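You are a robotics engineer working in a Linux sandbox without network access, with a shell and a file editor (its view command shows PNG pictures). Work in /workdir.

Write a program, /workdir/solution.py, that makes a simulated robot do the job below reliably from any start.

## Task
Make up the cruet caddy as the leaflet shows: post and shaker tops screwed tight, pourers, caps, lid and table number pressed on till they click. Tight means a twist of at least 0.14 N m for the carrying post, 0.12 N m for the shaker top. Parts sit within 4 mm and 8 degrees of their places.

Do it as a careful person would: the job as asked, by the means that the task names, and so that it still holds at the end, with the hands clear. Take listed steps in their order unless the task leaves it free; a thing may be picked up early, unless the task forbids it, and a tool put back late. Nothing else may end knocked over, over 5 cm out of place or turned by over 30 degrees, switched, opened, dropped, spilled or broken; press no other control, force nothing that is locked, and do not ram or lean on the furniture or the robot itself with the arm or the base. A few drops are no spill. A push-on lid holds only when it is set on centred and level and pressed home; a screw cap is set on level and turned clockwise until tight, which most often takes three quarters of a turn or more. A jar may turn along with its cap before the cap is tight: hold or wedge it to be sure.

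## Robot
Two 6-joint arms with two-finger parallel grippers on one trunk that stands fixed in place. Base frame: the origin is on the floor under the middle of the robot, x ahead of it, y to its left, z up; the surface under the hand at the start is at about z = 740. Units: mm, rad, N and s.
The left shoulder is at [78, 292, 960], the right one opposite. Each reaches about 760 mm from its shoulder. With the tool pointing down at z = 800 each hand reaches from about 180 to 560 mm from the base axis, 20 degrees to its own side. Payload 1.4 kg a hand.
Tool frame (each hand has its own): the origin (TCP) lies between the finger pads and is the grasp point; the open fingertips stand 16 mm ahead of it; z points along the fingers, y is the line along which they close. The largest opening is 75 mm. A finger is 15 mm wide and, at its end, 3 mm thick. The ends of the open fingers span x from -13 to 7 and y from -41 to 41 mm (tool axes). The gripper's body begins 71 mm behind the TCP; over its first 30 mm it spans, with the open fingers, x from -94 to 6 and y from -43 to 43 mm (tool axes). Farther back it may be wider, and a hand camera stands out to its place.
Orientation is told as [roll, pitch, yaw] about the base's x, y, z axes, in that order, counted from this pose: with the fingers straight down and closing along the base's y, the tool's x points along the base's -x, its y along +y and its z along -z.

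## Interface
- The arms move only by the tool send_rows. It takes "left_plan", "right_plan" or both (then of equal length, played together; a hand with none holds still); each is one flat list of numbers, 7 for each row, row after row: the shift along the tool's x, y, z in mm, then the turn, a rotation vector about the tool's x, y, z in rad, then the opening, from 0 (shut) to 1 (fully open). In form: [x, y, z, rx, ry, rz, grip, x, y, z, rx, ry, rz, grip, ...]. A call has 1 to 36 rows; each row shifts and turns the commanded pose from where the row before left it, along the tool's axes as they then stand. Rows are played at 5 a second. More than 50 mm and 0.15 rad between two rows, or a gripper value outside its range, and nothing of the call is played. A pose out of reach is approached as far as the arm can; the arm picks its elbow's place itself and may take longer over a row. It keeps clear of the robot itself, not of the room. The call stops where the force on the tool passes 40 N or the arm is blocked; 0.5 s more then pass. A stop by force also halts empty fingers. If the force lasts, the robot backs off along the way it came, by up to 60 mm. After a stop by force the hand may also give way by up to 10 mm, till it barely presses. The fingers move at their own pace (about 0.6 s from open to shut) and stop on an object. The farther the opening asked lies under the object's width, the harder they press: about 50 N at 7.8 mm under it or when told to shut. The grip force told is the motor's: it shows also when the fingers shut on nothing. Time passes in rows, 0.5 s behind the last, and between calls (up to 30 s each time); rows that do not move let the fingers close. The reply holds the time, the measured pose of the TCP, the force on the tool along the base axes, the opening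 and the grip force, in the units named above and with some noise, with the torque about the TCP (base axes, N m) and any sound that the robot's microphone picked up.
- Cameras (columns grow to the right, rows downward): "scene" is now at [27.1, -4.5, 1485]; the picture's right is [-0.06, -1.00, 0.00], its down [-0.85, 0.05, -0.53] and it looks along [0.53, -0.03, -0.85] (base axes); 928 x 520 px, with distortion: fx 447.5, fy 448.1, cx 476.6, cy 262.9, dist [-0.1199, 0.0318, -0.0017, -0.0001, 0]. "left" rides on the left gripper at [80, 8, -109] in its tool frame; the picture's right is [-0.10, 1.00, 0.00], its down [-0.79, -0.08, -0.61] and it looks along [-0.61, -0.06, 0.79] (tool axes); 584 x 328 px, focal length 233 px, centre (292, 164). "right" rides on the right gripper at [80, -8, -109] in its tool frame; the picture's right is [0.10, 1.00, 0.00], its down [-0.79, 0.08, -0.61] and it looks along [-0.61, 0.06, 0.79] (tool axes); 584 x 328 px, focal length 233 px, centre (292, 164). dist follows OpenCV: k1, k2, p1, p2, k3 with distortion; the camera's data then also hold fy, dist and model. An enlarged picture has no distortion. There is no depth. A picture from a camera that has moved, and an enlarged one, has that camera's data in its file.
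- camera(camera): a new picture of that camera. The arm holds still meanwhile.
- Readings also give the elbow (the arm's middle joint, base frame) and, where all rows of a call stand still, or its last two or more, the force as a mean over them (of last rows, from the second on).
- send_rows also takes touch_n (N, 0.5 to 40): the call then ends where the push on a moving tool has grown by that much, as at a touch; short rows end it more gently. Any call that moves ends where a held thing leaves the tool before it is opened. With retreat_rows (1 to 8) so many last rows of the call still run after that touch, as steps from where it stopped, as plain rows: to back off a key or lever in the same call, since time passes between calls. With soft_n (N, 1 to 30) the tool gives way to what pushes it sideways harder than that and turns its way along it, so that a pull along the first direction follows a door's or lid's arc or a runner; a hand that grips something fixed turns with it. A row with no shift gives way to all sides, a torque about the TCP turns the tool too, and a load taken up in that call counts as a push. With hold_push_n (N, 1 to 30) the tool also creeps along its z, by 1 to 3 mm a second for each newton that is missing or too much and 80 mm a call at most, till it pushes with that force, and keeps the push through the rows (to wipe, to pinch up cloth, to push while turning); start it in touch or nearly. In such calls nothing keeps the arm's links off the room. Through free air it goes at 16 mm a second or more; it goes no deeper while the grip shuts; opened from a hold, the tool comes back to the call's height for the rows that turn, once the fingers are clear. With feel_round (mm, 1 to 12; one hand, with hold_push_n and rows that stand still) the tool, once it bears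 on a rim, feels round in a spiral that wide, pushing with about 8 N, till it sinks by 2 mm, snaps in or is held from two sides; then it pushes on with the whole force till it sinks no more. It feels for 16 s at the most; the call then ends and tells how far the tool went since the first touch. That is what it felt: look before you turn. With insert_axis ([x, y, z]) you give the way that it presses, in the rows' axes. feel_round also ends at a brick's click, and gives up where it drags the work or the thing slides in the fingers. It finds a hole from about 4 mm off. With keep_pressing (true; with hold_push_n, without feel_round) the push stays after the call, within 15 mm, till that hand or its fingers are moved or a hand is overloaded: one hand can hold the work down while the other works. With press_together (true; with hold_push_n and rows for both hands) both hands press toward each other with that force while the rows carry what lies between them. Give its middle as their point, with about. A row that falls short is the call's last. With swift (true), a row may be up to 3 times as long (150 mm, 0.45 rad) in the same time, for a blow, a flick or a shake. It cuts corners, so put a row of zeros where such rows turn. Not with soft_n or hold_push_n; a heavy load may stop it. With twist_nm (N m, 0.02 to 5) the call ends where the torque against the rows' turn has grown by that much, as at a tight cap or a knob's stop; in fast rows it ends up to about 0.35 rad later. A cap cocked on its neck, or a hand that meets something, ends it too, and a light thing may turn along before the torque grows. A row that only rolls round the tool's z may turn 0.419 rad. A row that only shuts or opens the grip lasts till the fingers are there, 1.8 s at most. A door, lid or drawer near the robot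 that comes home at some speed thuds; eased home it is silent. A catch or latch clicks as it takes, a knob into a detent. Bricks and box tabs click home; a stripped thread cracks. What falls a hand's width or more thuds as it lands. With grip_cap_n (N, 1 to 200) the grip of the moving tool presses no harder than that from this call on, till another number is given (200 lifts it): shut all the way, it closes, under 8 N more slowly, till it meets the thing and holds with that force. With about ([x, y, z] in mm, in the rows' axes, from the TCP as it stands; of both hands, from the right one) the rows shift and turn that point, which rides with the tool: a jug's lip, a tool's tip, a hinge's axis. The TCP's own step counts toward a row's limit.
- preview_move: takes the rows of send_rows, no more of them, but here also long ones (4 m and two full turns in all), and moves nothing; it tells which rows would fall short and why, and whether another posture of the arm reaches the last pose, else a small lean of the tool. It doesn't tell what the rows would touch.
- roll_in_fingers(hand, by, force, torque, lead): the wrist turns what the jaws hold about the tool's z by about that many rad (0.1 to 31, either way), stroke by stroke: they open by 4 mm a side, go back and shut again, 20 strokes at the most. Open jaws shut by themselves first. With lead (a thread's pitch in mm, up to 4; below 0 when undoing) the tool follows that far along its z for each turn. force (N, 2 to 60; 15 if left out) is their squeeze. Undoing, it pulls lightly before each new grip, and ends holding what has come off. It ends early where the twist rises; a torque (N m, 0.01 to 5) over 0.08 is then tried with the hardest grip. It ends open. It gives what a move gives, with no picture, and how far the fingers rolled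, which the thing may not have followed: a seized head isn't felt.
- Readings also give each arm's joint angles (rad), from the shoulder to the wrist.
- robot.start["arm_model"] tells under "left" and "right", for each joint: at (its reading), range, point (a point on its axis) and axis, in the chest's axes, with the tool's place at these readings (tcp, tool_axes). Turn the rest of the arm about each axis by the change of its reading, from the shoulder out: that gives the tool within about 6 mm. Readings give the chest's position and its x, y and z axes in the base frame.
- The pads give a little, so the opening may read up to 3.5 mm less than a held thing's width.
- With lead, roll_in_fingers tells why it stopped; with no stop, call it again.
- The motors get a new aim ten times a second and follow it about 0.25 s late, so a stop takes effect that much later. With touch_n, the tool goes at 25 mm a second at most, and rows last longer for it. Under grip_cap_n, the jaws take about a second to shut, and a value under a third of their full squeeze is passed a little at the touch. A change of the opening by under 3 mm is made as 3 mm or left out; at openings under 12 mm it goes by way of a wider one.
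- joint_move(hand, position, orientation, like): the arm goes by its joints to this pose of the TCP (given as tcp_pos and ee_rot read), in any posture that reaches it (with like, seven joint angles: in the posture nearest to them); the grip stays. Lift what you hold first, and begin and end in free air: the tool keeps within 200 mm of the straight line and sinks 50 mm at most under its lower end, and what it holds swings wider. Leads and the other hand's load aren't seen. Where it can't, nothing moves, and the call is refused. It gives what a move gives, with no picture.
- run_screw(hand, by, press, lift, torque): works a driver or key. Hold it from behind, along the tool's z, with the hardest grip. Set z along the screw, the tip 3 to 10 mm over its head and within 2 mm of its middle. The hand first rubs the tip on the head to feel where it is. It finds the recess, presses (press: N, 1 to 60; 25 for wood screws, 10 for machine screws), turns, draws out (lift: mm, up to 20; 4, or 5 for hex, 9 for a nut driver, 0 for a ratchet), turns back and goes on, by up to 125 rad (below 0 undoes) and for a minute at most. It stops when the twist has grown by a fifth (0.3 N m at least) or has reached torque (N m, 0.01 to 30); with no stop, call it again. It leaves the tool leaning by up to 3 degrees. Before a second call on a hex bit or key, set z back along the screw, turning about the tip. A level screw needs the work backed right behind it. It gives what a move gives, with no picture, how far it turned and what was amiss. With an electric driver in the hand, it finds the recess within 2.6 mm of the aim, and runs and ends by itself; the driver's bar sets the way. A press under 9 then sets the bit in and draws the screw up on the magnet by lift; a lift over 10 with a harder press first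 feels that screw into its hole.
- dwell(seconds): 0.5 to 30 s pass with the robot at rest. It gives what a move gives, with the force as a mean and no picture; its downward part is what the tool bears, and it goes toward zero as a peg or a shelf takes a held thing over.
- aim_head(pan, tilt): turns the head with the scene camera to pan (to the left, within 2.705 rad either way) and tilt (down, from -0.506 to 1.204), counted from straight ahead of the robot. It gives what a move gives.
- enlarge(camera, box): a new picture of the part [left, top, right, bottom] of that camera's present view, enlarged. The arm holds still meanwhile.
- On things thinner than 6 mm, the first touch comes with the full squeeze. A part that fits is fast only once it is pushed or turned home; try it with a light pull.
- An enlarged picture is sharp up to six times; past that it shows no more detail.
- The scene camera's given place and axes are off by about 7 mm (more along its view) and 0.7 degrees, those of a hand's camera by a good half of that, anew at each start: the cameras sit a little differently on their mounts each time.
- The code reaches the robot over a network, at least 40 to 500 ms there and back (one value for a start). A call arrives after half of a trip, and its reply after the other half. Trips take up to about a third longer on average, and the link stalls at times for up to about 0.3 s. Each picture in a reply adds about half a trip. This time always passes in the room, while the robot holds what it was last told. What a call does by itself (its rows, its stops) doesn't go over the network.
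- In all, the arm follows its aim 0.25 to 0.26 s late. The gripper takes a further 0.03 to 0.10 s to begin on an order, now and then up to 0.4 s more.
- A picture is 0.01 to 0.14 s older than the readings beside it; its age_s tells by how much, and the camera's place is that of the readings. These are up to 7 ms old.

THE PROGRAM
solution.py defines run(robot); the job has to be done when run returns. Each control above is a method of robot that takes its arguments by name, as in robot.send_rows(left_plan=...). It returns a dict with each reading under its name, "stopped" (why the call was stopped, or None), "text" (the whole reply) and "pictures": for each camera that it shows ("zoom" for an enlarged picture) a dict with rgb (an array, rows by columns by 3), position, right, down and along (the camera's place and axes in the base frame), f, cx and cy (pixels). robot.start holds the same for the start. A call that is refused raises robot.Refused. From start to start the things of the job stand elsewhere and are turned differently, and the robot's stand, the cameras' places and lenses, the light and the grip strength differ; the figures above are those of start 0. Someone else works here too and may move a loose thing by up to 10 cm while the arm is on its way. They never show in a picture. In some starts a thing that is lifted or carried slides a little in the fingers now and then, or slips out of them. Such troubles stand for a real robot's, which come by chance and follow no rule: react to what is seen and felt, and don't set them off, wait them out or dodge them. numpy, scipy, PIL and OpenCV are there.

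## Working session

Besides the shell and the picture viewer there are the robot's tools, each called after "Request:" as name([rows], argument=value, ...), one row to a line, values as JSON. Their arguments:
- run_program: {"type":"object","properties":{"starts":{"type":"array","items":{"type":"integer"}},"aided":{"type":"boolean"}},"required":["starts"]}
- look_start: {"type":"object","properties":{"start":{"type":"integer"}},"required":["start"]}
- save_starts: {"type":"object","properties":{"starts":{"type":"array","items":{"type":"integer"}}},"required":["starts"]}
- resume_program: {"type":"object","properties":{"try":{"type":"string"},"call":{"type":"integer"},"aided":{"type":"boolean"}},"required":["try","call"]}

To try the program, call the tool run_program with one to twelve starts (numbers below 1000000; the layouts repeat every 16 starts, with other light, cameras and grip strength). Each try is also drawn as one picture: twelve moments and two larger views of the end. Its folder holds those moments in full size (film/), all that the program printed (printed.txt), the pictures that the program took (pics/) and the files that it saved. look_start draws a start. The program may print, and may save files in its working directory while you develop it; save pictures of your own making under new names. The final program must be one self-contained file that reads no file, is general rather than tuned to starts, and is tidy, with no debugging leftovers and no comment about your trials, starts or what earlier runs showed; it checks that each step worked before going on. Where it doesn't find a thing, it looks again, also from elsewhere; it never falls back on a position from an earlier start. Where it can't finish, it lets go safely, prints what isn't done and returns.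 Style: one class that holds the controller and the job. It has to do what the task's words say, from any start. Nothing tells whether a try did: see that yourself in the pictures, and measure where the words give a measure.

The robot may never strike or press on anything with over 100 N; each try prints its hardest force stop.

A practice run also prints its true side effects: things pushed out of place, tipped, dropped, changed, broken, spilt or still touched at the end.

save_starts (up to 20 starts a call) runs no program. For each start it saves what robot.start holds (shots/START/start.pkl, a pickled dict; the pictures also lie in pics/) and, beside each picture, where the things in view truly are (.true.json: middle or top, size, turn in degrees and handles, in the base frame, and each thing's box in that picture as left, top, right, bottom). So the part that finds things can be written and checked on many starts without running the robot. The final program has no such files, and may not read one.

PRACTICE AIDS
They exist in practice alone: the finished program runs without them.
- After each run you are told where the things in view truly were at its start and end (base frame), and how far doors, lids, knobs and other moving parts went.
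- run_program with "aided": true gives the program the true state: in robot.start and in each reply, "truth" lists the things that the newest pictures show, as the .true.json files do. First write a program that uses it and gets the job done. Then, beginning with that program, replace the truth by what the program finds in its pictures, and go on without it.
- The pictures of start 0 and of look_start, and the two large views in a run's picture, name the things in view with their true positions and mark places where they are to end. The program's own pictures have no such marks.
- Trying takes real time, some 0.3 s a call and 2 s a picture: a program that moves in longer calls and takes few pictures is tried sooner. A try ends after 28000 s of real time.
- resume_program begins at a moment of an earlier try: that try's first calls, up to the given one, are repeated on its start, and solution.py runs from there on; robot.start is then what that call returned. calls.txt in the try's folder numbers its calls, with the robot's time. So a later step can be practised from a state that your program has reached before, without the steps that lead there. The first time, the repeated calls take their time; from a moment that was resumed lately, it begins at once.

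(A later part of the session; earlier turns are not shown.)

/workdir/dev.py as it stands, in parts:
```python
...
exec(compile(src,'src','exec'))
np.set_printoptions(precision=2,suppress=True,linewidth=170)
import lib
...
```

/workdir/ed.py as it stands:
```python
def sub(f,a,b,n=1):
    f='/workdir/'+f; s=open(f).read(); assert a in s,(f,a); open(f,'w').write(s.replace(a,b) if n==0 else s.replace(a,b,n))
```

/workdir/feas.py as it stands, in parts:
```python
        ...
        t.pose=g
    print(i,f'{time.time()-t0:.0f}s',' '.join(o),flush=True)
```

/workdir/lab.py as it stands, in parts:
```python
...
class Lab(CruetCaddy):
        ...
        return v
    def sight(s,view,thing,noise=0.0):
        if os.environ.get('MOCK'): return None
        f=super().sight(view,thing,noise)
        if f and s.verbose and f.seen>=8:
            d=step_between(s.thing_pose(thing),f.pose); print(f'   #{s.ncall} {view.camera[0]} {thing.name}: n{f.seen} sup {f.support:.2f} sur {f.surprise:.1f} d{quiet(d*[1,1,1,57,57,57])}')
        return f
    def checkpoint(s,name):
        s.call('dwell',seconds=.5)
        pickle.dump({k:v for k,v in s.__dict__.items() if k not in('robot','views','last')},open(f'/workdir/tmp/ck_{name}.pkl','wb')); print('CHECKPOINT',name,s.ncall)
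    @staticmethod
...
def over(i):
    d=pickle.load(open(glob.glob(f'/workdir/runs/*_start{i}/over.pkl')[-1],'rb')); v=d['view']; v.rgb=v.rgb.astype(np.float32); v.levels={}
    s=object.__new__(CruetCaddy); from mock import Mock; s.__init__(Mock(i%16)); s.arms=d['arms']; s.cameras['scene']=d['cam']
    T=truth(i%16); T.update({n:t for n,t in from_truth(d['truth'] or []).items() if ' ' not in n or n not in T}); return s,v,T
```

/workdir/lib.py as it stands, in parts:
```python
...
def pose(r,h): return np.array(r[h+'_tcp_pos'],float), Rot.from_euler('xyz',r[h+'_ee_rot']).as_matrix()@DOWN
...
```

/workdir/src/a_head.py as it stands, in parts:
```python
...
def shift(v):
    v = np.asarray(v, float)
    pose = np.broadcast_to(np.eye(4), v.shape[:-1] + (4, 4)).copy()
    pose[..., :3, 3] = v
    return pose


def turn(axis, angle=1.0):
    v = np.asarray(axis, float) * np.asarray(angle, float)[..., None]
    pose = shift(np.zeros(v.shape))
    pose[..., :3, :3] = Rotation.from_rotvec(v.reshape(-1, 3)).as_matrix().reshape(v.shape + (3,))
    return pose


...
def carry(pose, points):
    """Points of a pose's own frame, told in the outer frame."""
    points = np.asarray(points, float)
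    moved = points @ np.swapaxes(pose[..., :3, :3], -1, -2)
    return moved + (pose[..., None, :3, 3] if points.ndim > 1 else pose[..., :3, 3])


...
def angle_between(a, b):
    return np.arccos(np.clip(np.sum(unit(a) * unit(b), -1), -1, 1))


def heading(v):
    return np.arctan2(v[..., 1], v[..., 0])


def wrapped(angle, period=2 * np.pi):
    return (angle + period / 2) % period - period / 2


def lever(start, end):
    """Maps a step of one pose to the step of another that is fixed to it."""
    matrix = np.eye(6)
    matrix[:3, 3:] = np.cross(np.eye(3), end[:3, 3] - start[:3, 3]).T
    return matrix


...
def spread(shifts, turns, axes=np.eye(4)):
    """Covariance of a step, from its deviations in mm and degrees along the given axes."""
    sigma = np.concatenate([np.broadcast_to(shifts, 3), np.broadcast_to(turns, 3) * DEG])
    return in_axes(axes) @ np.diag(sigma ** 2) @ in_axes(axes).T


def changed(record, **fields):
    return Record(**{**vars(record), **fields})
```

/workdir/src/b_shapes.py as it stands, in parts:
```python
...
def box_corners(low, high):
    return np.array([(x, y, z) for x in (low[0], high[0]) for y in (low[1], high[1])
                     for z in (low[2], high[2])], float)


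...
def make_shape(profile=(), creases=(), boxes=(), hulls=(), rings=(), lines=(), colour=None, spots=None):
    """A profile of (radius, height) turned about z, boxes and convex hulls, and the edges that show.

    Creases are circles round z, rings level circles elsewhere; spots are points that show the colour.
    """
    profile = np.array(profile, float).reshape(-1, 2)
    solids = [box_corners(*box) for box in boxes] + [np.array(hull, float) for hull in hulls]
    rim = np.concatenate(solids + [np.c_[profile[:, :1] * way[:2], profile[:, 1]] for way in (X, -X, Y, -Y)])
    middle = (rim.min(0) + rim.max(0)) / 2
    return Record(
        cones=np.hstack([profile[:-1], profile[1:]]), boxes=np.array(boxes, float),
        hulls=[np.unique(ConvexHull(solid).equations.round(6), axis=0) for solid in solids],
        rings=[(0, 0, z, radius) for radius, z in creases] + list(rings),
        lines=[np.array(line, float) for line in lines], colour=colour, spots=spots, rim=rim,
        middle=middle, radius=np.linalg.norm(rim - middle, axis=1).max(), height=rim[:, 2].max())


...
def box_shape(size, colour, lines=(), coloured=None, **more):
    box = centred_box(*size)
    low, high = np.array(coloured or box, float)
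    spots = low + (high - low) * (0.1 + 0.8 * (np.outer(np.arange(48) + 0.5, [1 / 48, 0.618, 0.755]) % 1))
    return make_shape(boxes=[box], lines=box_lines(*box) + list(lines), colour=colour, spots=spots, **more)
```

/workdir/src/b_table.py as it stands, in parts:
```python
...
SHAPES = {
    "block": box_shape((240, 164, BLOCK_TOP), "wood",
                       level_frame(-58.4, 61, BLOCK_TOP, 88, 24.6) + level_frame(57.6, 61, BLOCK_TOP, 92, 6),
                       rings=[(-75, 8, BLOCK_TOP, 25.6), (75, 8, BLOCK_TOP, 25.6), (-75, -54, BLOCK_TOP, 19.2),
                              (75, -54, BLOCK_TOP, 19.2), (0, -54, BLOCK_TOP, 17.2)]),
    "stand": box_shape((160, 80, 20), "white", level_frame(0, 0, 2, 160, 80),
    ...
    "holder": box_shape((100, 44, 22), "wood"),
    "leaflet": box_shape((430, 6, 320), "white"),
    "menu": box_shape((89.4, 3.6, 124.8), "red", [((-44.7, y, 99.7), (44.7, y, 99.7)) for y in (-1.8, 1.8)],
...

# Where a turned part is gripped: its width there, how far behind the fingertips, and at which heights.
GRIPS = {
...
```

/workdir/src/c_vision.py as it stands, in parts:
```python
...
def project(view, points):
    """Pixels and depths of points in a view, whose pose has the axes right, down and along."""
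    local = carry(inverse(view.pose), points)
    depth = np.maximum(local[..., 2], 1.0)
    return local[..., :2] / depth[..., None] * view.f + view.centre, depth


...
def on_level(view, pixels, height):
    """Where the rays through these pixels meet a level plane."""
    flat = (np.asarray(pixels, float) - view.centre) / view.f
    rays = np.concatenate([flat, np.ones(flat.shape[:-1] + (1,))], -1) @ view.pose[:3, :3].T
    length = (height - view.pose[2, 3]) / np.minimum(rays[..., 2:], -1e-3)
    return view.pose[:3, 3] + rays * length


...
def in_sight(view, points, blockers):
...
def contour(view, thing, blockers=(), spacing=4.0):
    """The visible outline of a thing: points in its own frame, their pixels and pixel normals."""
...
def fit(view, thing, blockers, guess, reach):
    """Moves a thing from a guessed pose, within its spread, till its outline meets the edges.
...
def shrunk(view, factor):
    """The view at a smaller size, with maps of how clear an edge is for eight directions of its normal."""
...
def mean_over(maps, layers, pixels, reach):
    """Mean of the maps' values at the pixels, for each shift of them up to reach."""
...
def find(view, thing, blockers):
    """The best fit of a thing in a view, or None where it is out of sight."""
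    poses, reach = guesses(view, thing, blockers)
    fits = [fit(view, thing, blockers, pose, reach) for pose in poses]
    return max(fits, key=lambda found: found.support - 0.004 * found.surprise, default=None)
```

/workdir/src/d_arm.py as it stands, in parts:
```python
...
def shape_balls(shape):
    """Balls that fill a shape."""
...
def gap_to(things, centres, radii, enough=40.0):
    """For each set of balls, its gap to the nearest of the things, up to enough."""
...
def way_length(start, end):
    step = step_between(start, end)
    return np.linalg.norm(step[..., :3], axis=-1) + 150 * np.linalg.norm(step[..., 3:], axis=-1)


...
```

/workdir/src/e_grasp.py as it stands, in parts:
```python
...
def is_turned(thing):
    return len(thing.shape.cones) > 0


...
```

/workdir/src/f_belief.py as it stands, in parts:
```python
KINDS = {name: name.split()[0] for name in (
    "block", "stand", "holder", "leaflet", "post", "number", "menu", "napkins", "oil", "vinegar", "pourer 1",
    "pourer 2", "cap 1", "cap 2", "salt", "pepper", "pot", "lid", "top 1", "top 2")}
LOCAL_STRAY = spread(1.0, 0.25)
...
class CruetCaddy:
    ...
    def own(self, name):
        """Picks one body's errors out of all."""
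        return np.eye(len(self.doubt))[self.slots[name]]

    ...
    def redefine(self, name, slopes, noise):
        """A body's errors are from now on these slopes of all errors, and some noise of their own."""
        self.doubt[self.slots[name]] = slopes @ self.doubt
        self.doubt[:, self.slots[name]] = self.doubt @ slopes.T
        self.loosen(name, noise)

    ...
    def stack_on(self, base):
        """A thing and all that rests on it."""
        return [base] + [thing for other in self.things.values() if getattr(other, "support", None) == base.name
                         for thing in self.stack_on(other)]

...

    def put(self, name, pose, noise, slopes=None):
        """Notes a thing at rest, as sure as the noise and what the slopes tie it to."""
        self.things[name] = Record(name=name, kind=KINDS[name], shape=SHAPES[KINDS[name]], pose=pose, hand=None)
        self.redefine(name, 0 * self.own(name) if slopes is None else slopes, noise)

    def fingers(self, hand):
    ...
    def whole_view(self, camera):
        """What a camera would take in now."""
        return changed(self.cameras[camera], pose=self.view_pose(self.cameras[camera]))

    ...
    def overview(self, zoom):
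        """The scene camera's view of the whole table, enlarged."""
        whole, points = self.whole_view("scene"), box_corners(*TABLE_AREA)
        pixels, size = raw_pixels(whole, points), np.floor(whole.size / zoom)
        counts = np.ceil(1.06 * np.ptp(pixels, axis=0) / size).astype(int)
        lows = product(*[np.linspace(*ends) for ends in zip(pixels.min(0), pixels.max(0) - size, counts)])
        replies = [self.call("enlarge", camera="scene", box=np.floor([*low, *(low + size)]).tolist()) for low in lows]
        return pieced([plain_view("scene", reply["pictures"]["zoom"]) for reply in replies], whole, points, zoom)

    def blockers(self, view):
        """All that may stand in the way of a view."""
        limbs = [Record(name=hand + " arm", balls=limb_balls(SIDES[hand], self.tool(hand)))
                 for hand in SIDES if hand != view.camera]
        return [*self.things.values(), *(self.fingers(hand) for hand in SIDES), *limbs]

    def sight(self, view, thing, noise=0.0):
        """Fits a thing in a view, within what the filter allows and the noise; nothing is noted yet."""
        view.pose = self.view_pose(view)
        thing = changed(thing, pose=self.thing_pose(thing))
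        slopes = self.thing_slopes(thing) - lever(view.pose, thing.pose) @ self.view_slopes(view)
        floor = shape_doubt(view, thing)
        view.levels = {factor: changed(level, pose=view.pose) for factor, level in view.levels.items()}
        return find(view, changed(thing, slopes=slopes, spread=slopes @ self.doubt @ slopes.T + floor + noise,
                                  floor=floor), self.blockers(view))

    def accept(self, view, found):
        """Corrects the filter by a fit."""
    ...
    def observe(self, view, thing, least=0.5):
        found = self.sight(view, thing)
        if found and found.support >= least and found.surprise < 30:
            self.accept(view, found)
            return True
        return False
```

```bash
cd /workdir && cat > tmp/e.py <<'E'
from ed import sub
sub('src/b_shapes.py','''"leaflet": box_shape((430, 6, 320), "white"),''','') if 0 else None
for f in ('src/b_shapes.py','src/b_table.py'):
    s=open('/workdir/'+f).read()
    if '(430, 6, 320)' in s: sub(f,'(430, 6, 320), "white"','(424, 4, 300), "white"')
sub('src/f_belief.py','''whole, points = self.whole_view("scene"), box_corners(*TABLE_AREA)
''','''whole, corners = self.whole_view("scene"), box_corners(*TABLE_AREA)
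        points = np.concatenate([corners, corners * [1, 0, 1]])
''')
open('/workdir/src/c_vision.py','a').write('''def resting(kind, lying=False):
    """How a thing rests on the table, with its middle over the origin."""
    shape = SHAPES[kind]
    if lying:
        return shift((TABLE + shape.rim[:, 0].max()) * Z) @ turn(Y, np.pi / 2) @ shift(-shape.middle)
    return shift((TABLE + 4 * (kind in ("menu", "post"))) * Z) @ turn(X, -0.49 * (kind == "leaflet"))


def colour_of(view, thing, blockers):
    """A thing's brightness, redness and blueness against the table round it, as logarithms."""
    others = [other for other in blockers if other.name != thing.name]
    turns = np.arange(120)
    table = np.c_[(thing.shape.radius + 12 + turns) * [np.cos(2.4 * turns), np.sin(2.4 * turns)], 0 * turns].T \\
        if False else None
    ring = (thing.shape.radius + 12 + turns)[:, None] * np.stack([np.cos(2.4 * turns), np.sin(2.4 * turns), 0 * turns], -1)
    medians = []
    for points, hiding in ((carry(thing.pose, thing.shape.spots), others),
                           (ring + [*thing.pose[:2, 3], TABLE], [*others, thing])):
        u, v = project(view, points[in_sight(view, points, hiding)])[0].astype(int).T
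        if len(u) < 4:
            return np.full(3, np.inf)
        medians.append(np.median(view.rgb[v, u], axis=0) + 6)
    red, green, blue = np.log(medians[0] / medians[1])
    return np.array([(red + green + blue) / 3, red - green, blue - green])


'''.replace('''    table = np.c_[(thing.shape.radius + 12 + turns) * [np.cos(2.4 * turns), np.sin(2.4 * turns)], 0 * turns].T \\
        if False else None
''',''))
E
./py tmp/e.py; tail -c 300 src/c_vision.py | head -3; cat > tmp/t.py <<'E'
from lab import *
from collections import defaultdict
C=defaultdict(list)
for i in (17,18,19,37,22,23,26,30):
    s,v,T=over(i); s.verbose=False
    for n,t in T.items(): s.put(n,t.pose,spread([.4,.4,.05],[.02,.02,.4]) if n not in('stand','holder') and t.pose[2,2]>.5 else spread([2,2,.3],[1,1,2]))
    for n in('block','oil','vinegar','pepper','pot'): s.observe(v,s.things[n])
    for n,t in s.things.items():
        f=s.sight(v,t)
        if f and f.seen>15: C[t.kind].append([*colour_of(v,f,s.blockers(v)),f.support,f.seen])
for k,c in C.items():
    c=np.array(c); c=c[np.isfinite(c).all(1)]; print(f'{k:8}',SHAPES[k].colour,len(c),'min',c.min(0),'med',np.median(c,0),'max',c.max(0))
E
./py tmp/t.py
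```

```text
ght(view, points, hiding)])[0].astype(int).T
        if len(u) < 4:
            return np.full(3, np.inf)
block    wood 8 min [ -0.62   0.22  -0.3    0.92 576.  ] med [ -0.52   0.24  -0.29   0.94 610.  ] max [ -0.45   0.26  -0.25   0.96 646.  ]
oil      green 8 min [ -0.78  -0.44  -0.63   0.8  224.  ] med [ -0.58  -0.4   -0.58   0.83 277.5 ] max [ -0.54  -0.37  -0.51   0.88 332.  ]
vinegar  red 8 min [ -1.16   0.78   0.01   0.79 225.  ] med [ -0.68   0.85   0.06   0.85 263.5 ] max [ -0.59   0.99   0.09   0.89 300.  ]
salt     white 8 min [  0.05  -0.07   0.05   0.87 194.  ] med [  0.19  -0.02   0.09   0.88 216.  ] max [  0.27   0.01   0.1    0.89 243.  ]
pepper   black 8 min [ -1.04  -0.02   0.04   0.73 186.  ] med [ -1.02   0.     0.08   0.8  212.5 ] max [ -0.9    0.06   0.17   0.84 236.  ]
pot      yellow 8 min [ -0.52   0.18  -1.44   0.73 171.  ] med [ -0.45   0.2   -1.07   0.8  182.5 ] max [ -0.35   0.24  -0.87   0.82 225.  ]
napkins  white 8 min [  0.07  -0.05   0.06   0.77 143.  ] med [  0.26  -0.02   0.08   0.85 216.  ] max [  0.41  -0.01   0.11   0.92 238.  ]
menu     red 8 min [ -0.69   0.79   0.12   0.84 191.  ] med [ -0.64   0.85   0.15   0.92 211.  ] max [ -0.52   0.93   0.17   0.93 237.  ]
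post     wood 8 min [ -0.6    0.22  -0.35   0.77 128.  ] med [ -0.47   0.24  -0.33   0.8  139.5 ] max [ -0.44   0.27  -0.31   0.84 144.  ]
number   white 8 min [ 0.22 -0.05  0.01  0.71 87.  ] med [  0.28  -0.01   0.02   0.85 107.5 ] max [  0.35  -0.     0.13   0.89 119.  ]
pourer   wood 14 min [-0.23 -0.01 -0.29  0.58 66.  ] med [-0.11  0.16 -0.24  0.68 84.  ] max [ 0.01  0.19  0.05  0.83 99.  ]
cap      black 14 min [-1.16 -0.04  0.11  0.77 33.  ] med [-1.07 -0.02  0.12  0.83 44.  ] max [-0.96 -0.02  0.15  0.89 50.  ]
top      steel 14 min [-0.42 -0.03 -0.01  0.71 25.  ] med [ -0.2   -0.     0.03   0.76 104.5 ] max [  0.02   0.03   0.07   0.84 143.  ]
stand    white 8 min [  0.22  -0.06   0.08   0.9  337.  ] med [  0.31  -0.03   0.09   0.91 401.  ] max [  0.36  -0.02   0.12   0.95 436.  ]
holder   wood 8 min [ -0.37   0.22  -0.32   0.67 119.  ] med [ -0.23   0.23  -0.31   0.77 133.  ] max [ -0.16   0.25  -0.29   0.92 148.  ]
lid      blue 1 min [-0.49 -0.48  0.71  0.82 81.  ] med [-0.49 -0.48  0.71  0.82 81.  ] max [-0.49 -0.48  0.71  0.82 81.  ]
```

```bash
cd /workdir && cat > tmp/e.py <<'E'
from ed import sub
sub('src/c_vision.py','''def colour_of(view, thing, blockers):
    """A thing's brightness, redness and blueness against the table round it, as logarithms."""''','''def colour_miss(view, thing, blockers):
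    """How far a thing's colour, taken against the table round it, is from what it should be; 1 is usual."""''')
sub('src/c_vision.py','return np.full(3, np.inf)','return np.inf')
sub('src/c_vision.py','''    return np.array([(red + green + blue) / 3, red - green, blue - green])
''','''    usual, tolerance = COLOURS[thing.shape.colour]
    return np.abs((np.array([(red + green + blue) / 3, red - green, blue - green]) - usual) / tolerance).max()


def loose_edges(view, factor, known):
    """The edge maps of a view at a smaller size, without what the known things account for."""
    small = shrunk(view, factor)
    free = np.ones(small.rgb.shape[:2], np.float32)
    for thing in known:
        balls = thing.balls if hasattr(thing, "balls") else None
        if balls is None:
            pixels, depth = project(small, carry(thing.pose, thing.shape.skin))
            for part in pixels[depth.min(-1) > 20]:
                hull = cv2.convexHull(part.round().astype(np.int32))
                cv2.fillConvexPoly(free, hull, 0)
                cv2.polylines(free, [hull], True, 0, 3)
    return changed(small, edges=[edges * free for edges in small.edges])


def candidates(view, thing, spots, cell, known):
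    """Places round the spots where a resting thing's outline lies on edges, turned any way; the best first."""
    round_about = is_turned(thing) and abs(thing.pose[2, 2]) > 0.99
    spins = NO_SPIN if round_about else SPINS if thing.kind != "leaflet" else turn(Z, np.arange(-120, -59, 5) * DEG)
    levels, found = {}, []
    for spot in spots:
        scale = view.f / np.linalg.norm(spot - view.pose[:3, 3])
        factor = int(2 ** np.clip(np.round(np.log2(scale * thing.shape.radius / 22)), 0, 3))
        if factor not in levels:
            levels[factor] = loose_edges(view, factor, known)
        small, reach = levels[factor], int(0.6 * cell * scale / factor) + 1
        anchor = project(small, spot)[0]
        for spin in spins:
            pose = shift(spot - TABLE * Z) @ spin @ thing.pose
            _, pixels, normals = contour(small, changed(thing, pose=pose), (), 2.5)
            score = mean_over(small.edges, np.round(heading(normals) * 8 / np.pi).astype(int) % 8, pixels, reach)
            if score.max() < 0.06 or len(pixels) < 12:
                break
            peaks = np.where(score == maximum_filter(score, 9), score, 0)
            for index in np.argpartition(-peaks.ravel(), 2)[:1 + round_about]:
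                offset = np.array(np.unravel_index(index, score.shape)[::-1]) - reach
                found.append((peaks.flat[index], shift(on_level(small, anchor + offset, TABLE) - spot) @ pose))
    chosen = []
    for _, pose in sorted(found, key=lambda candidate: -candidate[0])[:300]:
        if len(chosen) < 24 and all(way_length(pose, other) > 12 + 28 * (not round_about) for other in chosen):
            chosen.append(pose)
    return chosen
''')
sub('src/c_vision.py','''        balls = thing.balls if hasattr(thing, "balls") else None
        if balls is None:
            pixels, depth = project(small, carry(thing.pose, thing.shape.skin))
            for part in pixels[depth.min(-1) > 20]:
                hull = cv2.convexHull(part.round().astype(np.int32))
''','''        for part in thing.shape.skin:
            pixels, depth = project(small, carry(thing.pose, part))
            if depth.min() > 20:
                hull = cv2.convexHull(pixels.round().astype(np.int32))
''')
sub('src/b_shapes.py','''    middle = (rim.min(0) + rim.max(0)) / 2
''','''    middle = (rim.min(0) + rim.max(0)) / 2
    circle = turn(Z, np.arange(16) * np.pi / 8)[:, :3, 0]
    drums = [np.concatenate([radius * circle + z * Z for radius, z in ends]) for ends in zip(profile, profile[1:])]
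''')
sub('src/b_shapes.py','spots=spots, rim=rim,','spots=spots, rim=rim, skin=solids + drums,')
sub('src/b_table.py','# Where a turned part is gripped','''# Brightness, redness and blueness against the table, as logarithms of ratios, and their tolerances.
COLOURS = {
    "wood": ((-0.35, 0.21, -0.29), (0.35, 0.08, 0.1)), "green": ((-0.62, -0.4, -0.58), (0.35, 0.15, 0.2)),
    "red": ((-0.75, 0.87, 0.1), (0.45, 0.25, 0.13)), "white": ((0.25, -0.02, 0.07), (0.18, 0.06, 0.07)),
    "black": ((-1.03, 0, 0.1), (0.3, 0.08, 0.1)), "yellow": ((-0.45, 0.2, -1.1), (0.3, 0.1, 0.35)),
    "steel": ((-0.2, 0, 0.03), (0.2, 0.05, 0.06)), "blue": ((-0.5, -0.48, 0.71), (0.35, 0.2, 0.25)),
}

# Where a part is gripped''')
sub('src/f_belief.py','''KINDS = {name: name.split()[0] for name in (
    "block", "stand", "holder", "leaflet", "post", "number", "menu", "napkins", "oil", "vinegar", "pourer 1",
    "pourer 2", "cap 1", "cap 2", "salt", "pepper", "pot", "lid", "top 1", "top 2")}''','''KINDS = {name: name.split()[0] for name in (
    "block", "stand", "post", "menu", "holder", "oil", "vinegar", "napkins", "pot", "pepper", "salt", "lid", "leaflet",
    "number", "pourer 1", "pourer 2", "top 1", "top 2", "cap 1", "cap 2")}''')
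sub('src/f_belief.py','''        self.things[name] = Record(name=name, kind=KINDS[name], shape=SHAPES[KINDS[name]], pose=pose, hand=None)
''','''        thing = self.things.setdefault(name, Record(name=name, kind=KINDS[name], shape=SHAPES[KINDS[name]]))
        thing.pose, thing.hand, thing.support = pose, None, support
''')
sub('src/f_belief.py','def put(self, name, pose, noise, slopes=None):\n        """Notes a thing at rest, as sure as the noise and what the slopes tie it to."""','def put(self, name, pose, noise, support=None):\n        """Notes a thing at rest, as sure as the noise and the named thing that it rests on."""')
sub('src/f_belief.py','''        self.redefine(name, 0 * self.own(name) if slopes is None else slopes, noise)
''','''        slopes = lever(self.things[support].pose, pose) @ self.own(support) if support else 0 * self.own(name)
        self.redefine(name, slopes, noise)
        return thing
''')
sub('src/f_belief.py','getattr(other, "support", None) == base.name','other.support == base.name')
E
./py tmp/e.py; cat > src/l_survey.py <<'E'
    # ---- Searching ----------------------------------------------------------------------------

    def detect(self, view, name, spots, cell, rests):
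        """Looks for a thing on the table round the spots, resting in one of the ways; notes it if found."""
        kind, blockers, fits = KINDS[name], self.blockers(view), []
        for rest in rests:
            thing = Record(name=name, kind=kind, shape=SHAPES[kind], pose=rest)
            poses = candidates(view, thing, spots, cell, [other for other in blockers if hasattr(other, "shape")])
            tinted = [pose for pose in poses if colour_miss(view, changed(thing, pose=pose), blockers) < 3]
            for pose in tinted[:6]:
                size = 3 + thing.shape.radius / 25
                leeway = spread([size, size, 0.3], [0.5, 0.5, 5])
                found = find(view, changed(thing, pose=pose, spread=leeway), blockers)
                if found and found.seen >= 20:
                    found.shown = found.seen / len(contour(view, found)[0])
                    found.worth = (found.support - 0.12 * max(colour_miss(view, found, blockers) - 0.8, 0)
                                   - 0.3 * max(0.7 - found.shown, 0))
                    fits.append(found)
        fits = [found for found in fits if self.has_room(found)]
        best = max(fits, key=lambda found: found.worth, default=None)
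        self.debug = sorted([(round(f.worth, 2), *f.pose[:2, 3].round()) for f in fits], reverse=True)
        if best is None or best.worth < 0.55:
            return False
        thing = self.put(name, best.pose, spread([12, 12, 0.1], [0.05, 0.05, 3]))
        self.accept(view, self.sight(view, thing, guess=best.pose))
        return True

    def has_room(self, thing):
        """Whether a thing could be there, or would stand in another."""
        balls = shape_balls(thing.shape)
        others = [other for other in self.things.values() if other.name != thing.name and other.hand is None]
        return gap_to(others, carry(thing.pose, balls[:, :3])[None], balls[:, 3])[0] > -8
E
cat > tmp/e.py <<'E'
from ed import sub
sub('src/f_belief.py','''    def sight(self, view, thing, noise=0.0):
        """Fits a thing in a view, within what the filter allows and the noise; nothing is noted yet."""''','''    def sight(self, view, thing, guess=None):
        """Fits a thing in a view, within what the filter allows or from a guess; nothing is noted yet."""''')
sub('src/f_belief.py','''        return find(view, changed(thing, slopes=slopes, spread=slopes @ self.doubt @ slopes.T + floor + noise,
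                                  floor=floor), self.blockers(view))''','''        thing = changed(thing, slopes=slopes, spread=slopes @ self.doubt @ slopes.T + floor, floor=floor)
        return find(view, thing, self.blockers(view)) if guess is None else fit(view, thing, self.blockers(view), guess, 4)''')
sub('lab.py','def sight(s,view,thing,noise=0.0):','def sight(s,view,thing,guess=None):')
sub('lab.py','super().sight(view,thing,noise)','super().sight(view,thing,guess)')
E
./py tmp/e.py; cat > tmp/t.py <<'E'
from lab import *
for i in map(int,sys.argv[1:]):
    s,v,T=over(i); o=[]; t0=time.time()
    spots=np.array([(x,y,TABLE) for x in range(230,831,100) for y in range(-650,651,100)],float)
    for n,k in KINDS.items():
        if k in('post','holder'):
            base=s.things.get({'post':'stand','holder':'menu'}[k])
            if base: s.put(n,base.pose@shift([55,0,4] if k=='post' else [0,0,-4]),spread([1,1,.3],1),base.name); o.append(f'{k}:{s.observe(v,s.things[n])}')
            continue
        t1=time.time(); ok=s.detect(v,n,spots,100,[resting(k,k in('cap','pourer'))])
        C=[t for t in T.values() if t.kind==k]; e=''
        if ok and C:
            t=s.things[n]; u=min(C,key=lambda c:np.linalg.norm(c.pose[:3,3]-t.pose[:3,3])); d=np.linalg.norm(carry(u.pose,u.shape.middle)-carry(t.pose,t.shape.middle))
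            a=angle_between(u.pose[:3,2],t.pose[:3,2]) if is_turned(t) else abs(wrapped(heading(u.pose[:3,0])-heading(t.pose[:3,0]),np.pi if k in('menu','napkins') else 2*np.pi))
            e=f'ERR{d:.0f}/{a/DEG:.0f}' if d>22 or a>.12 else ''
        D=s.debug; far=[x[0] for x in D if np.hypot(x[1]-D[0][1],x[2]-D[0][2])>55]
        o.append(f"{n[:3]}{'' if ok else '-MISS'}:{D[0][0] if D else 0:.2f}/{far[0] if far else 0:.2f}{e}".replace('0.','.'))
    print(i,f'{time.time()-t0:.0f}s',' '.join(o),flush=True)
E
(./py tmp/t.py 17 18 19 37 > tmp/f1.txt 2>&1 &  ./py tmp/t.py 22 23 26 30 > tmp/f2.txt 2>&1; wait); cat tmp/f1.txt tmp/f2.txt
```

```text
17 40s blo:.91/.03 sta:.72/.45ERR14/180 post:False men:.73/.22 holder:True oil:.80/.09 vin:.83/.15 nap:.61/.54ERR552/8 pot:.83/.33 pep:.82/.40 sal:.88/.30 lid:.83/.33 lea:.72/.00 num:.75/.47 pou-MISS:.45/.41 pou-MISS:.45/.41 top:.74/.72 top:.72/.45 cap:.81/.76 cap:.76/.42
18 33s blo:.76/.11 sta:.56/.55 post:True men:.79/.40 holder:True oil:.84/.07 vin:.82/.23 nap:.80/.57 pot:.75/.23 pep:.76/.23 sal:.87/.50 lid:.82/.39 lea:.80/.62 num:.82/.47 pou:.60/.20 pou:.55/.19 top:.76/.72 top:.72/.13 cap:.77/.24 cap-MISS:.43/.41
19 34s blo:.89/.00 sta:.87/.60 post:True men-MISS:.31/.29 oil:.83/.29 vin:.88/.21ERR23/0 nap:.64/.59ERR137/84 pot:.82/.25 pep:.78/.26 sal:.87/.49ERR23/0 lid:.82/.45ERR23/0 lea:.81/.79 num:.80/.61 pou:.68/.61 pou:.63/.52ERR293/67 top:.77/.72ERR291/0 top:.72/.46 cap:.87/.84ERR18/180 cap:.84/.52
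37 32s blo:.71/.31 sta-MISS:.45/.12 men-MISS:.33/.15 oil-MISS:.44/.22 vin-MISS:.31/.11 nap:.62/.62 pot:.81/.35 pep:.79/.33 sal:.83/.29 lid:.85/.38 lea:.74/.38 num:.82/.58 pou:.65/.38 pou-MISS:.38/.22 top:.78/.69 top:.69/.36 cap:.76/.76 cap:.76/.33
22 38s blo:.96/.02 sta:.84/.52 post:True men-MISS:.00/.00 oil:.88/.13 vin:.88/.16 nap:.75/.58 pot:.77/.36 pep:.83/.26 sal:.87/.43 lid:.85/.49 lea:.69/.66 num:.87/.56 pou-MISS:.47/.28 pou-MISS:.47/.28 top:.81/.74 top:.74/.39 cap:.84/.83ERR7/179 cap:.83/.10
23 36s blo:.66/.10 sta:.55/.33ERR541/88 post:False men:.84/.33ERR29/0 holder:True oil:.84/.11 vin:.85/.21 nap:.78/.58 pot:.82/.37 pep:.81/.29 sal:.87/.37 lid:.83/.43 lea:.84/.54 num:.67/.34ERR24/1 pou:.85/.27ERR31/0 pou-MISS:.27/.22 top:.82/.38 top-MISS:.43/.30 cap:.85/.51ERR24/5 cap-MISS:.52/.51
26 34s blo:.90/.17 sta:.88/.57 post:True men:.79/.33 holder:True oil:.84/.16 vin:.85/.17 nap:.78/.53 pot:.82/.20 pep:.85/.19 sal:.89/.47 lid:.83/.43 lea:.93/.64 num:.87/.47 pou-MISS:.32/.17 pou-MISS:.32/.17 top:.80/.71 top:.71/.20 cap:.87/.83 cap:.83/.00
30 34s blo:.84/.07 sta:.86/.30 post:True men:.84/.37 holder:True oil:.81/.14 vin:.79/.22 nap-MISS:.55/.53 pot:.79/.14 pep:.79/.29 sal:.88/.49 lid:.82/.38 lea:.96/.62 num:.86/.53 pou:.69/.54 pou-MISS:.54/.27 top:.77/.75 top:.75/.33 cap:.78/.73 cap:.73/.00
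```

```bash
cd /workdir && cat > src/l_survey.py <<'E'
    # ---- Searching ----------------------------------------------------------------------------

    def detect(self, view, name, spots, cell, rests):
        """Looks for a thing on the table round the spots, resting in one of the ways; notes it if found."""
        kind, blockers, best = KINDS[name], self.blockers(view), Record(worth=0.55)
        known = [other for other in blockers if hasattr(other, "shape")]
        size = 3 + SHAPES[kind].radius / 20
        noise = spread([size, size, 0.1], [0.05, 0.05, 6])
        self.debug = []
        for rest in rests:
            model = Record(name=name, kind=kind, shape=SHAPES[kind], pose=rest)
            poses = candidates(view, model, spots, cell, known)
            for pose in [pose for pose in poses if colour_miss(view, changed(model, pose=pose), blockers) < 3][:6]:
                found = self.sight(view, self.put(name, pose, noise))
                del self.things[name]
                if found and found.seen >= 20 and self.has_room(found):
                    shown = found.seen / len(contour(view, found)[0])
                    found.worth = (found.support - 0.003 * found.surprise - 0.3 * max(0.7 - shown, 0)
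                                   - 0.12 * max(colour_miss(view, found, blockers) - 0.8, 0))
                    found.start = pose
                    best = found if found.worth > best.worth else best
                    self.debug.append((round(found.worth, 2), *found.pose[:2, 3].round(), round(found.support,2), round(colour_miss(view, found, blockers),1), round(found.surprise)))
        self.debug.sort(reverse=True)
        if hasattr(best, "start"):
            self.put(name, best.start, noise)
            self.accept(view, best)
        return name in self.things

    def has_room(self, thing):
        """Whether a thing could be there, or would stand in another."""
        balls = shape_balls(thing.shape)
        others = [other for other in self.things.values() if other.name != thing.name and other.hand is None]
        return gap_to(others, carry(thing.pose, balls[:, :3])[None], balls[:, 3])[0] > -8
E
sed -i "s/D=s.debug;/D=s.debug; (not ok or e) and print('   ',n,D[:3],[t.pose[:2,3].round() for t in C]);/; s/d>22/d>33/" tmp/t.py; sed -i 's/^np.set_printoptions(precision=2,/np.set_printoptions(legacy="1.25",precision=2,/' dev.py
(./py tmp/t.py 17 18 19 37 > tmp/f1.txt 2>&1 &  ./py tmp/t.py 22 23 26 30 > tmp/f2.txt 2>&1; wait); cat tmp/f1.txt tmp/f2.txt | sed 's/array//g; s/\.0,/,/g'
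```

```text
    stand [(0.44, 858, -91, 0.47, 0.3, 8), (0.43, 860, -91, 0.46, 0.4, 9), (0.33, 273, 114, 0.35, 1, 0)] [([ 501., -465.])]
    pourer 2 [(0.41, 578, -610, 0.42, 0.6, 2), (0.17, 465, -354, 0.44, 3, 2), (0.15, 521, 612, 0.34, 2.3, 4)] [([ 488., -397.]), ([ 351., -176.])]
17 38s blo:.94/.02 sta-MISS:.44/.33 men:.72/.00 holder:True oil:.79/.08 vin:.83/.14 nap:.75/.59 pot:.82/.32 pep:.82/.33 sal:.88/.36 lid:.83/.33 lea:.90/.00 num:.75/.45 pou:.62/.26 pou-MISS:.41/.17 top:.75/.73 top:.73/.32 cap:.84/.77 cap:.77/.33
    cap 2 [(0.42, 184, -492, 0.42, 0.5, 0), (0.1, 662, -236, 0.33, 2.6, 0)] [([ 390., -178.]), ([ 703., -120.])]
18 35s blo:.91/.06 sta:.93/.29 post:True men:.79/.37 holder:True oil:.85/.02 vin:.83/.22 nap:.85/.60 pot:.73/.23 pep:.76/.25 sal:.88/.48 lid:.84/.41 lea:.57/.54 num:.85/.47 pou:.60/.53 pou:.55/.18 top:.73/.72 top:.72/.28 cap:.79/.00 cap-MISS:.42/.10
    menu [(0.32, 598, -674, 0.55, 2.6, 3), (0.28, 598, -674, 0.55, 2.9, 3), (0.24, 645, -701, 0.56, 3.5, 1)] [([552.,   6.])]
    napkins [(0.64, 772, 60, 0.65, 0.5, 1), (0.64, 772, 60, 0.65, 0.5, 1), (0.56, 573, 17, 0.61, 1, 9)] [([639.,  55.])]
    pourer 1 [(0.63, 782, 187, 0.66, 0.9, 5), (0.61, 335, 113, 0.61, 0.5, 0), (0.49, 692, 166, 0.5, 0.8, 1)] [([330., 100.]), ([674., -83.])]
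    top 1 [(0.79, 681, 498, 0.81, 1, 0), (0.73, 423, 401, 0.73, 0.4, 0), (0.46, 752, 299, 0.63, 2.1, 0)] [([423., 391.]), ([423., 392.])]
    cap 1 [(0.89, 473, 1, 0.9, 0.7, 1), (0.85, 488, -4, 0.86, 0.4, 1), (0.85, 473, 0, 0.87, 0.4, 7)] [([483., -14.]), ([ 589., -131.])]
19 36s blo:.91/.00 sta:.89/.58 post:True men-MISS:.32/.00 oil:.83/.28 vin:.89/.23 nap:.64/.56ERR134/84 pot:.81/.00 pep:.78/.28 sal:.85/.50 lid:.83/.43 lea:.60/.57 num:.84/.62 pou:.63/.61ERR284/68 pou:.63/.48 top:.79/.73ERR279/0 top:.73/.47 cap:.89/.84ERR11/180 cap:.85/.59
    pourer 2 [(0.21, 657, 164, 0.46, 2.8, 0), (0.17, 301, 130, 0.41, 2.8, 1), (0.16, 640, 162, 0.4, 2.8, 2)] [([ 312., -107.]), ([ 439., -126.])]
37 36s blo:.94/.35 sta:.89/.53 post:True men:.79/.36 holder:True oil:.81/.08 vin:.81/.00 nap:.85/.37 pot:.81/.29 pep:.80/.37 sal:.82/.41 lid:.85/.37 lea:.86/.64 num:.85/.50 pou:.66/.22 pou-MISS:.21/.17 top:.80/.72 top:.72/.35 cap:.81/.76 cap:.77/.00
    pourer 1 [(0.4, 781, -234, 0.72, 3.4, 4), (0.33, 592, -702, 0.37, 1.1, 0), (0.25, 781, -226, 0.57, 3.3, 5)] [([ 781., -240.]), ([ 571., -180.])]
    pourer 2 [(0.33, 592, -702, 0.37, 1.1, 0), (0.27, 781, -225, 0.57, 3.2, 5), (0.16, 562, -633, 0.35, 2.4, 0)] [([ 781., -240.]), ([ 571., -180.])]
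    cap 2 [(0.9, 494, -437, 0.9, 0.3, 1), (0.85, 501, -451, 0.85, 0.3, 1), (0.84, 494, -437, 0.86, 0.5, 9)] [([ 398., -442.]), ([ 495., -448.])]
22 40s blo:.95/.02 sta:.90/.50 post:True men:.80/.27 holder:True oil:.87/.06 vin:.88/.24 nap:.76/.41 pot:.72/.20 pep:.84/.25 sal:.88/.41 lid:.87/.47 lea:.92/.60 num:.87/.56 pou-MISS:.40/.33 pou-MISS:.33/.27 top:.83/.76 top:.76/.32 cap:.89/.89 cap:.90/.00ERR2/178
    menu [(0.25, 589, 697, 0.57, 3.4, 2), (0.25, 589, 697, 0.57, 3.4, 2), (0.24, 570, 673, 0.58, 3.6, 3)] [([ 583., -395.])]
    pourer 2 [(0.51, 575, -412, 0.52, 0.2, 3), (0.51, 569, -385, 0.51, 0.2, 0), (0.51, 561, -356, 0.51, 0.5, 1)] [([ 261., -515.]), ([ 439., -657.])]
    top 2 [(0.43, 267, -500, 0.43, 0.8, 0), (0.34, 604, -398, 0.55, 2.4, 6), (0.29, 358, -98, 0.34, 1.1, 4)] [([ 264., -117.]), ([679.,  50.])]
    cap 2 [(0.42, 259, -493, 0.67, 2.9, 0)] [([ 501., -577.]), ([ 613., -205.])]
23 38s blo:.91/.11 sta:.92/.65 post:True men-MISS:.25/.17 oil:.79/.16 vin:.86/.12 nap:.81/.52 pot:.79/.34 pep:.82/.35 sal:.90/.53 lid:.88/.40 lea:.71/.48 num:.69/.50 pou:.82/.51 pou-MISS:.51/.51 top:.83/.44 top-MISS:.43/.34 cap:.85/.00 cap-MISS:.42/.00
    menu [(0.31, 615, -697, 0.54, 2.7, 3), (0.31, 615, -697, 0.54, 2.7, 3), (0.15, 595, -650, 0.55, 4, 4)] [([594., -45.])]
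    napkins [(0.56, 803, -147, 0.57, 0.8, 3), (0.56, 803, -147, 0.57, 0.8, 3), (0.53, 580, -619, 0.63, 1.6, 0)] [([ 431., -140.])]
    leaflet [(0.39, 775, 183, 0.41, 0.9, 2)] []
    pourer 1 [(0.66, 862, -32, 0.67, 0.7, 3), (0.58, 606, 4, 0.59, 0.7, 4), (0.58, 605, 4, 0.61, 0.9, 10)] [([502., -62.]), ([695., -93.])]
    pourer 2 [(0.58, 605, 4, 0.59, 0.7, 4), (0.55, 605, 5, 0.59, 0.7, 11), (0.38, 768, -121, 0.48, 1.6, 3)] [([502., -62.]), ([695., -93.])]
26 38s blo:.94/.16 sta:.88/.00 post:True men-MISS:.31/.00 oil:.82/.32 vin:.85/.17 nap:.56/.53ERR373/48 pot:.81/.36 pep:.85/.14 sal:.89/.54 lid:.85/.43 lea-MISS:.39/.00 num:.89/.56 pou:.66/.58ERR193/81 pou:.58/.38ERR136/88 top:.79/.71 top:.71/.59 cap:.85/.84 cap:.84/.46
    napkins [(0.58, 770, -59, 0.6, 0.4, 6), (0.58, 770, -59, 0.6, 0.4, 6), (0.53, 796, -193, 0.54, 0.4, 5)] [([ 620., -221.])]
    pourer 2 [(0.34, 778, 199, 0.54, 2.5, 1), (0.26, 690, -187, 0.53, 3, 4), (0.24, 655, -186, 0.48, 2.7, 2)] [([ 334., -277.]), ([438., -89.])]
30 38s blo:.91/.12 sta:.89/.51 post:True men:.83/.37 holder:True oil:.80/.07 vin:.78/.21 nap:.58/.53ERR223/80 pot:.78/.22 pep:.78/.26 sal:.87/.47 lid:.85/.38 lea:.56/.00 num:.87/.52 pou:.63/.33 pou-MISS:.34/.26 top:.77/.75 top:.75/.29 cap:.78/.78 cap:.78/.35
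```

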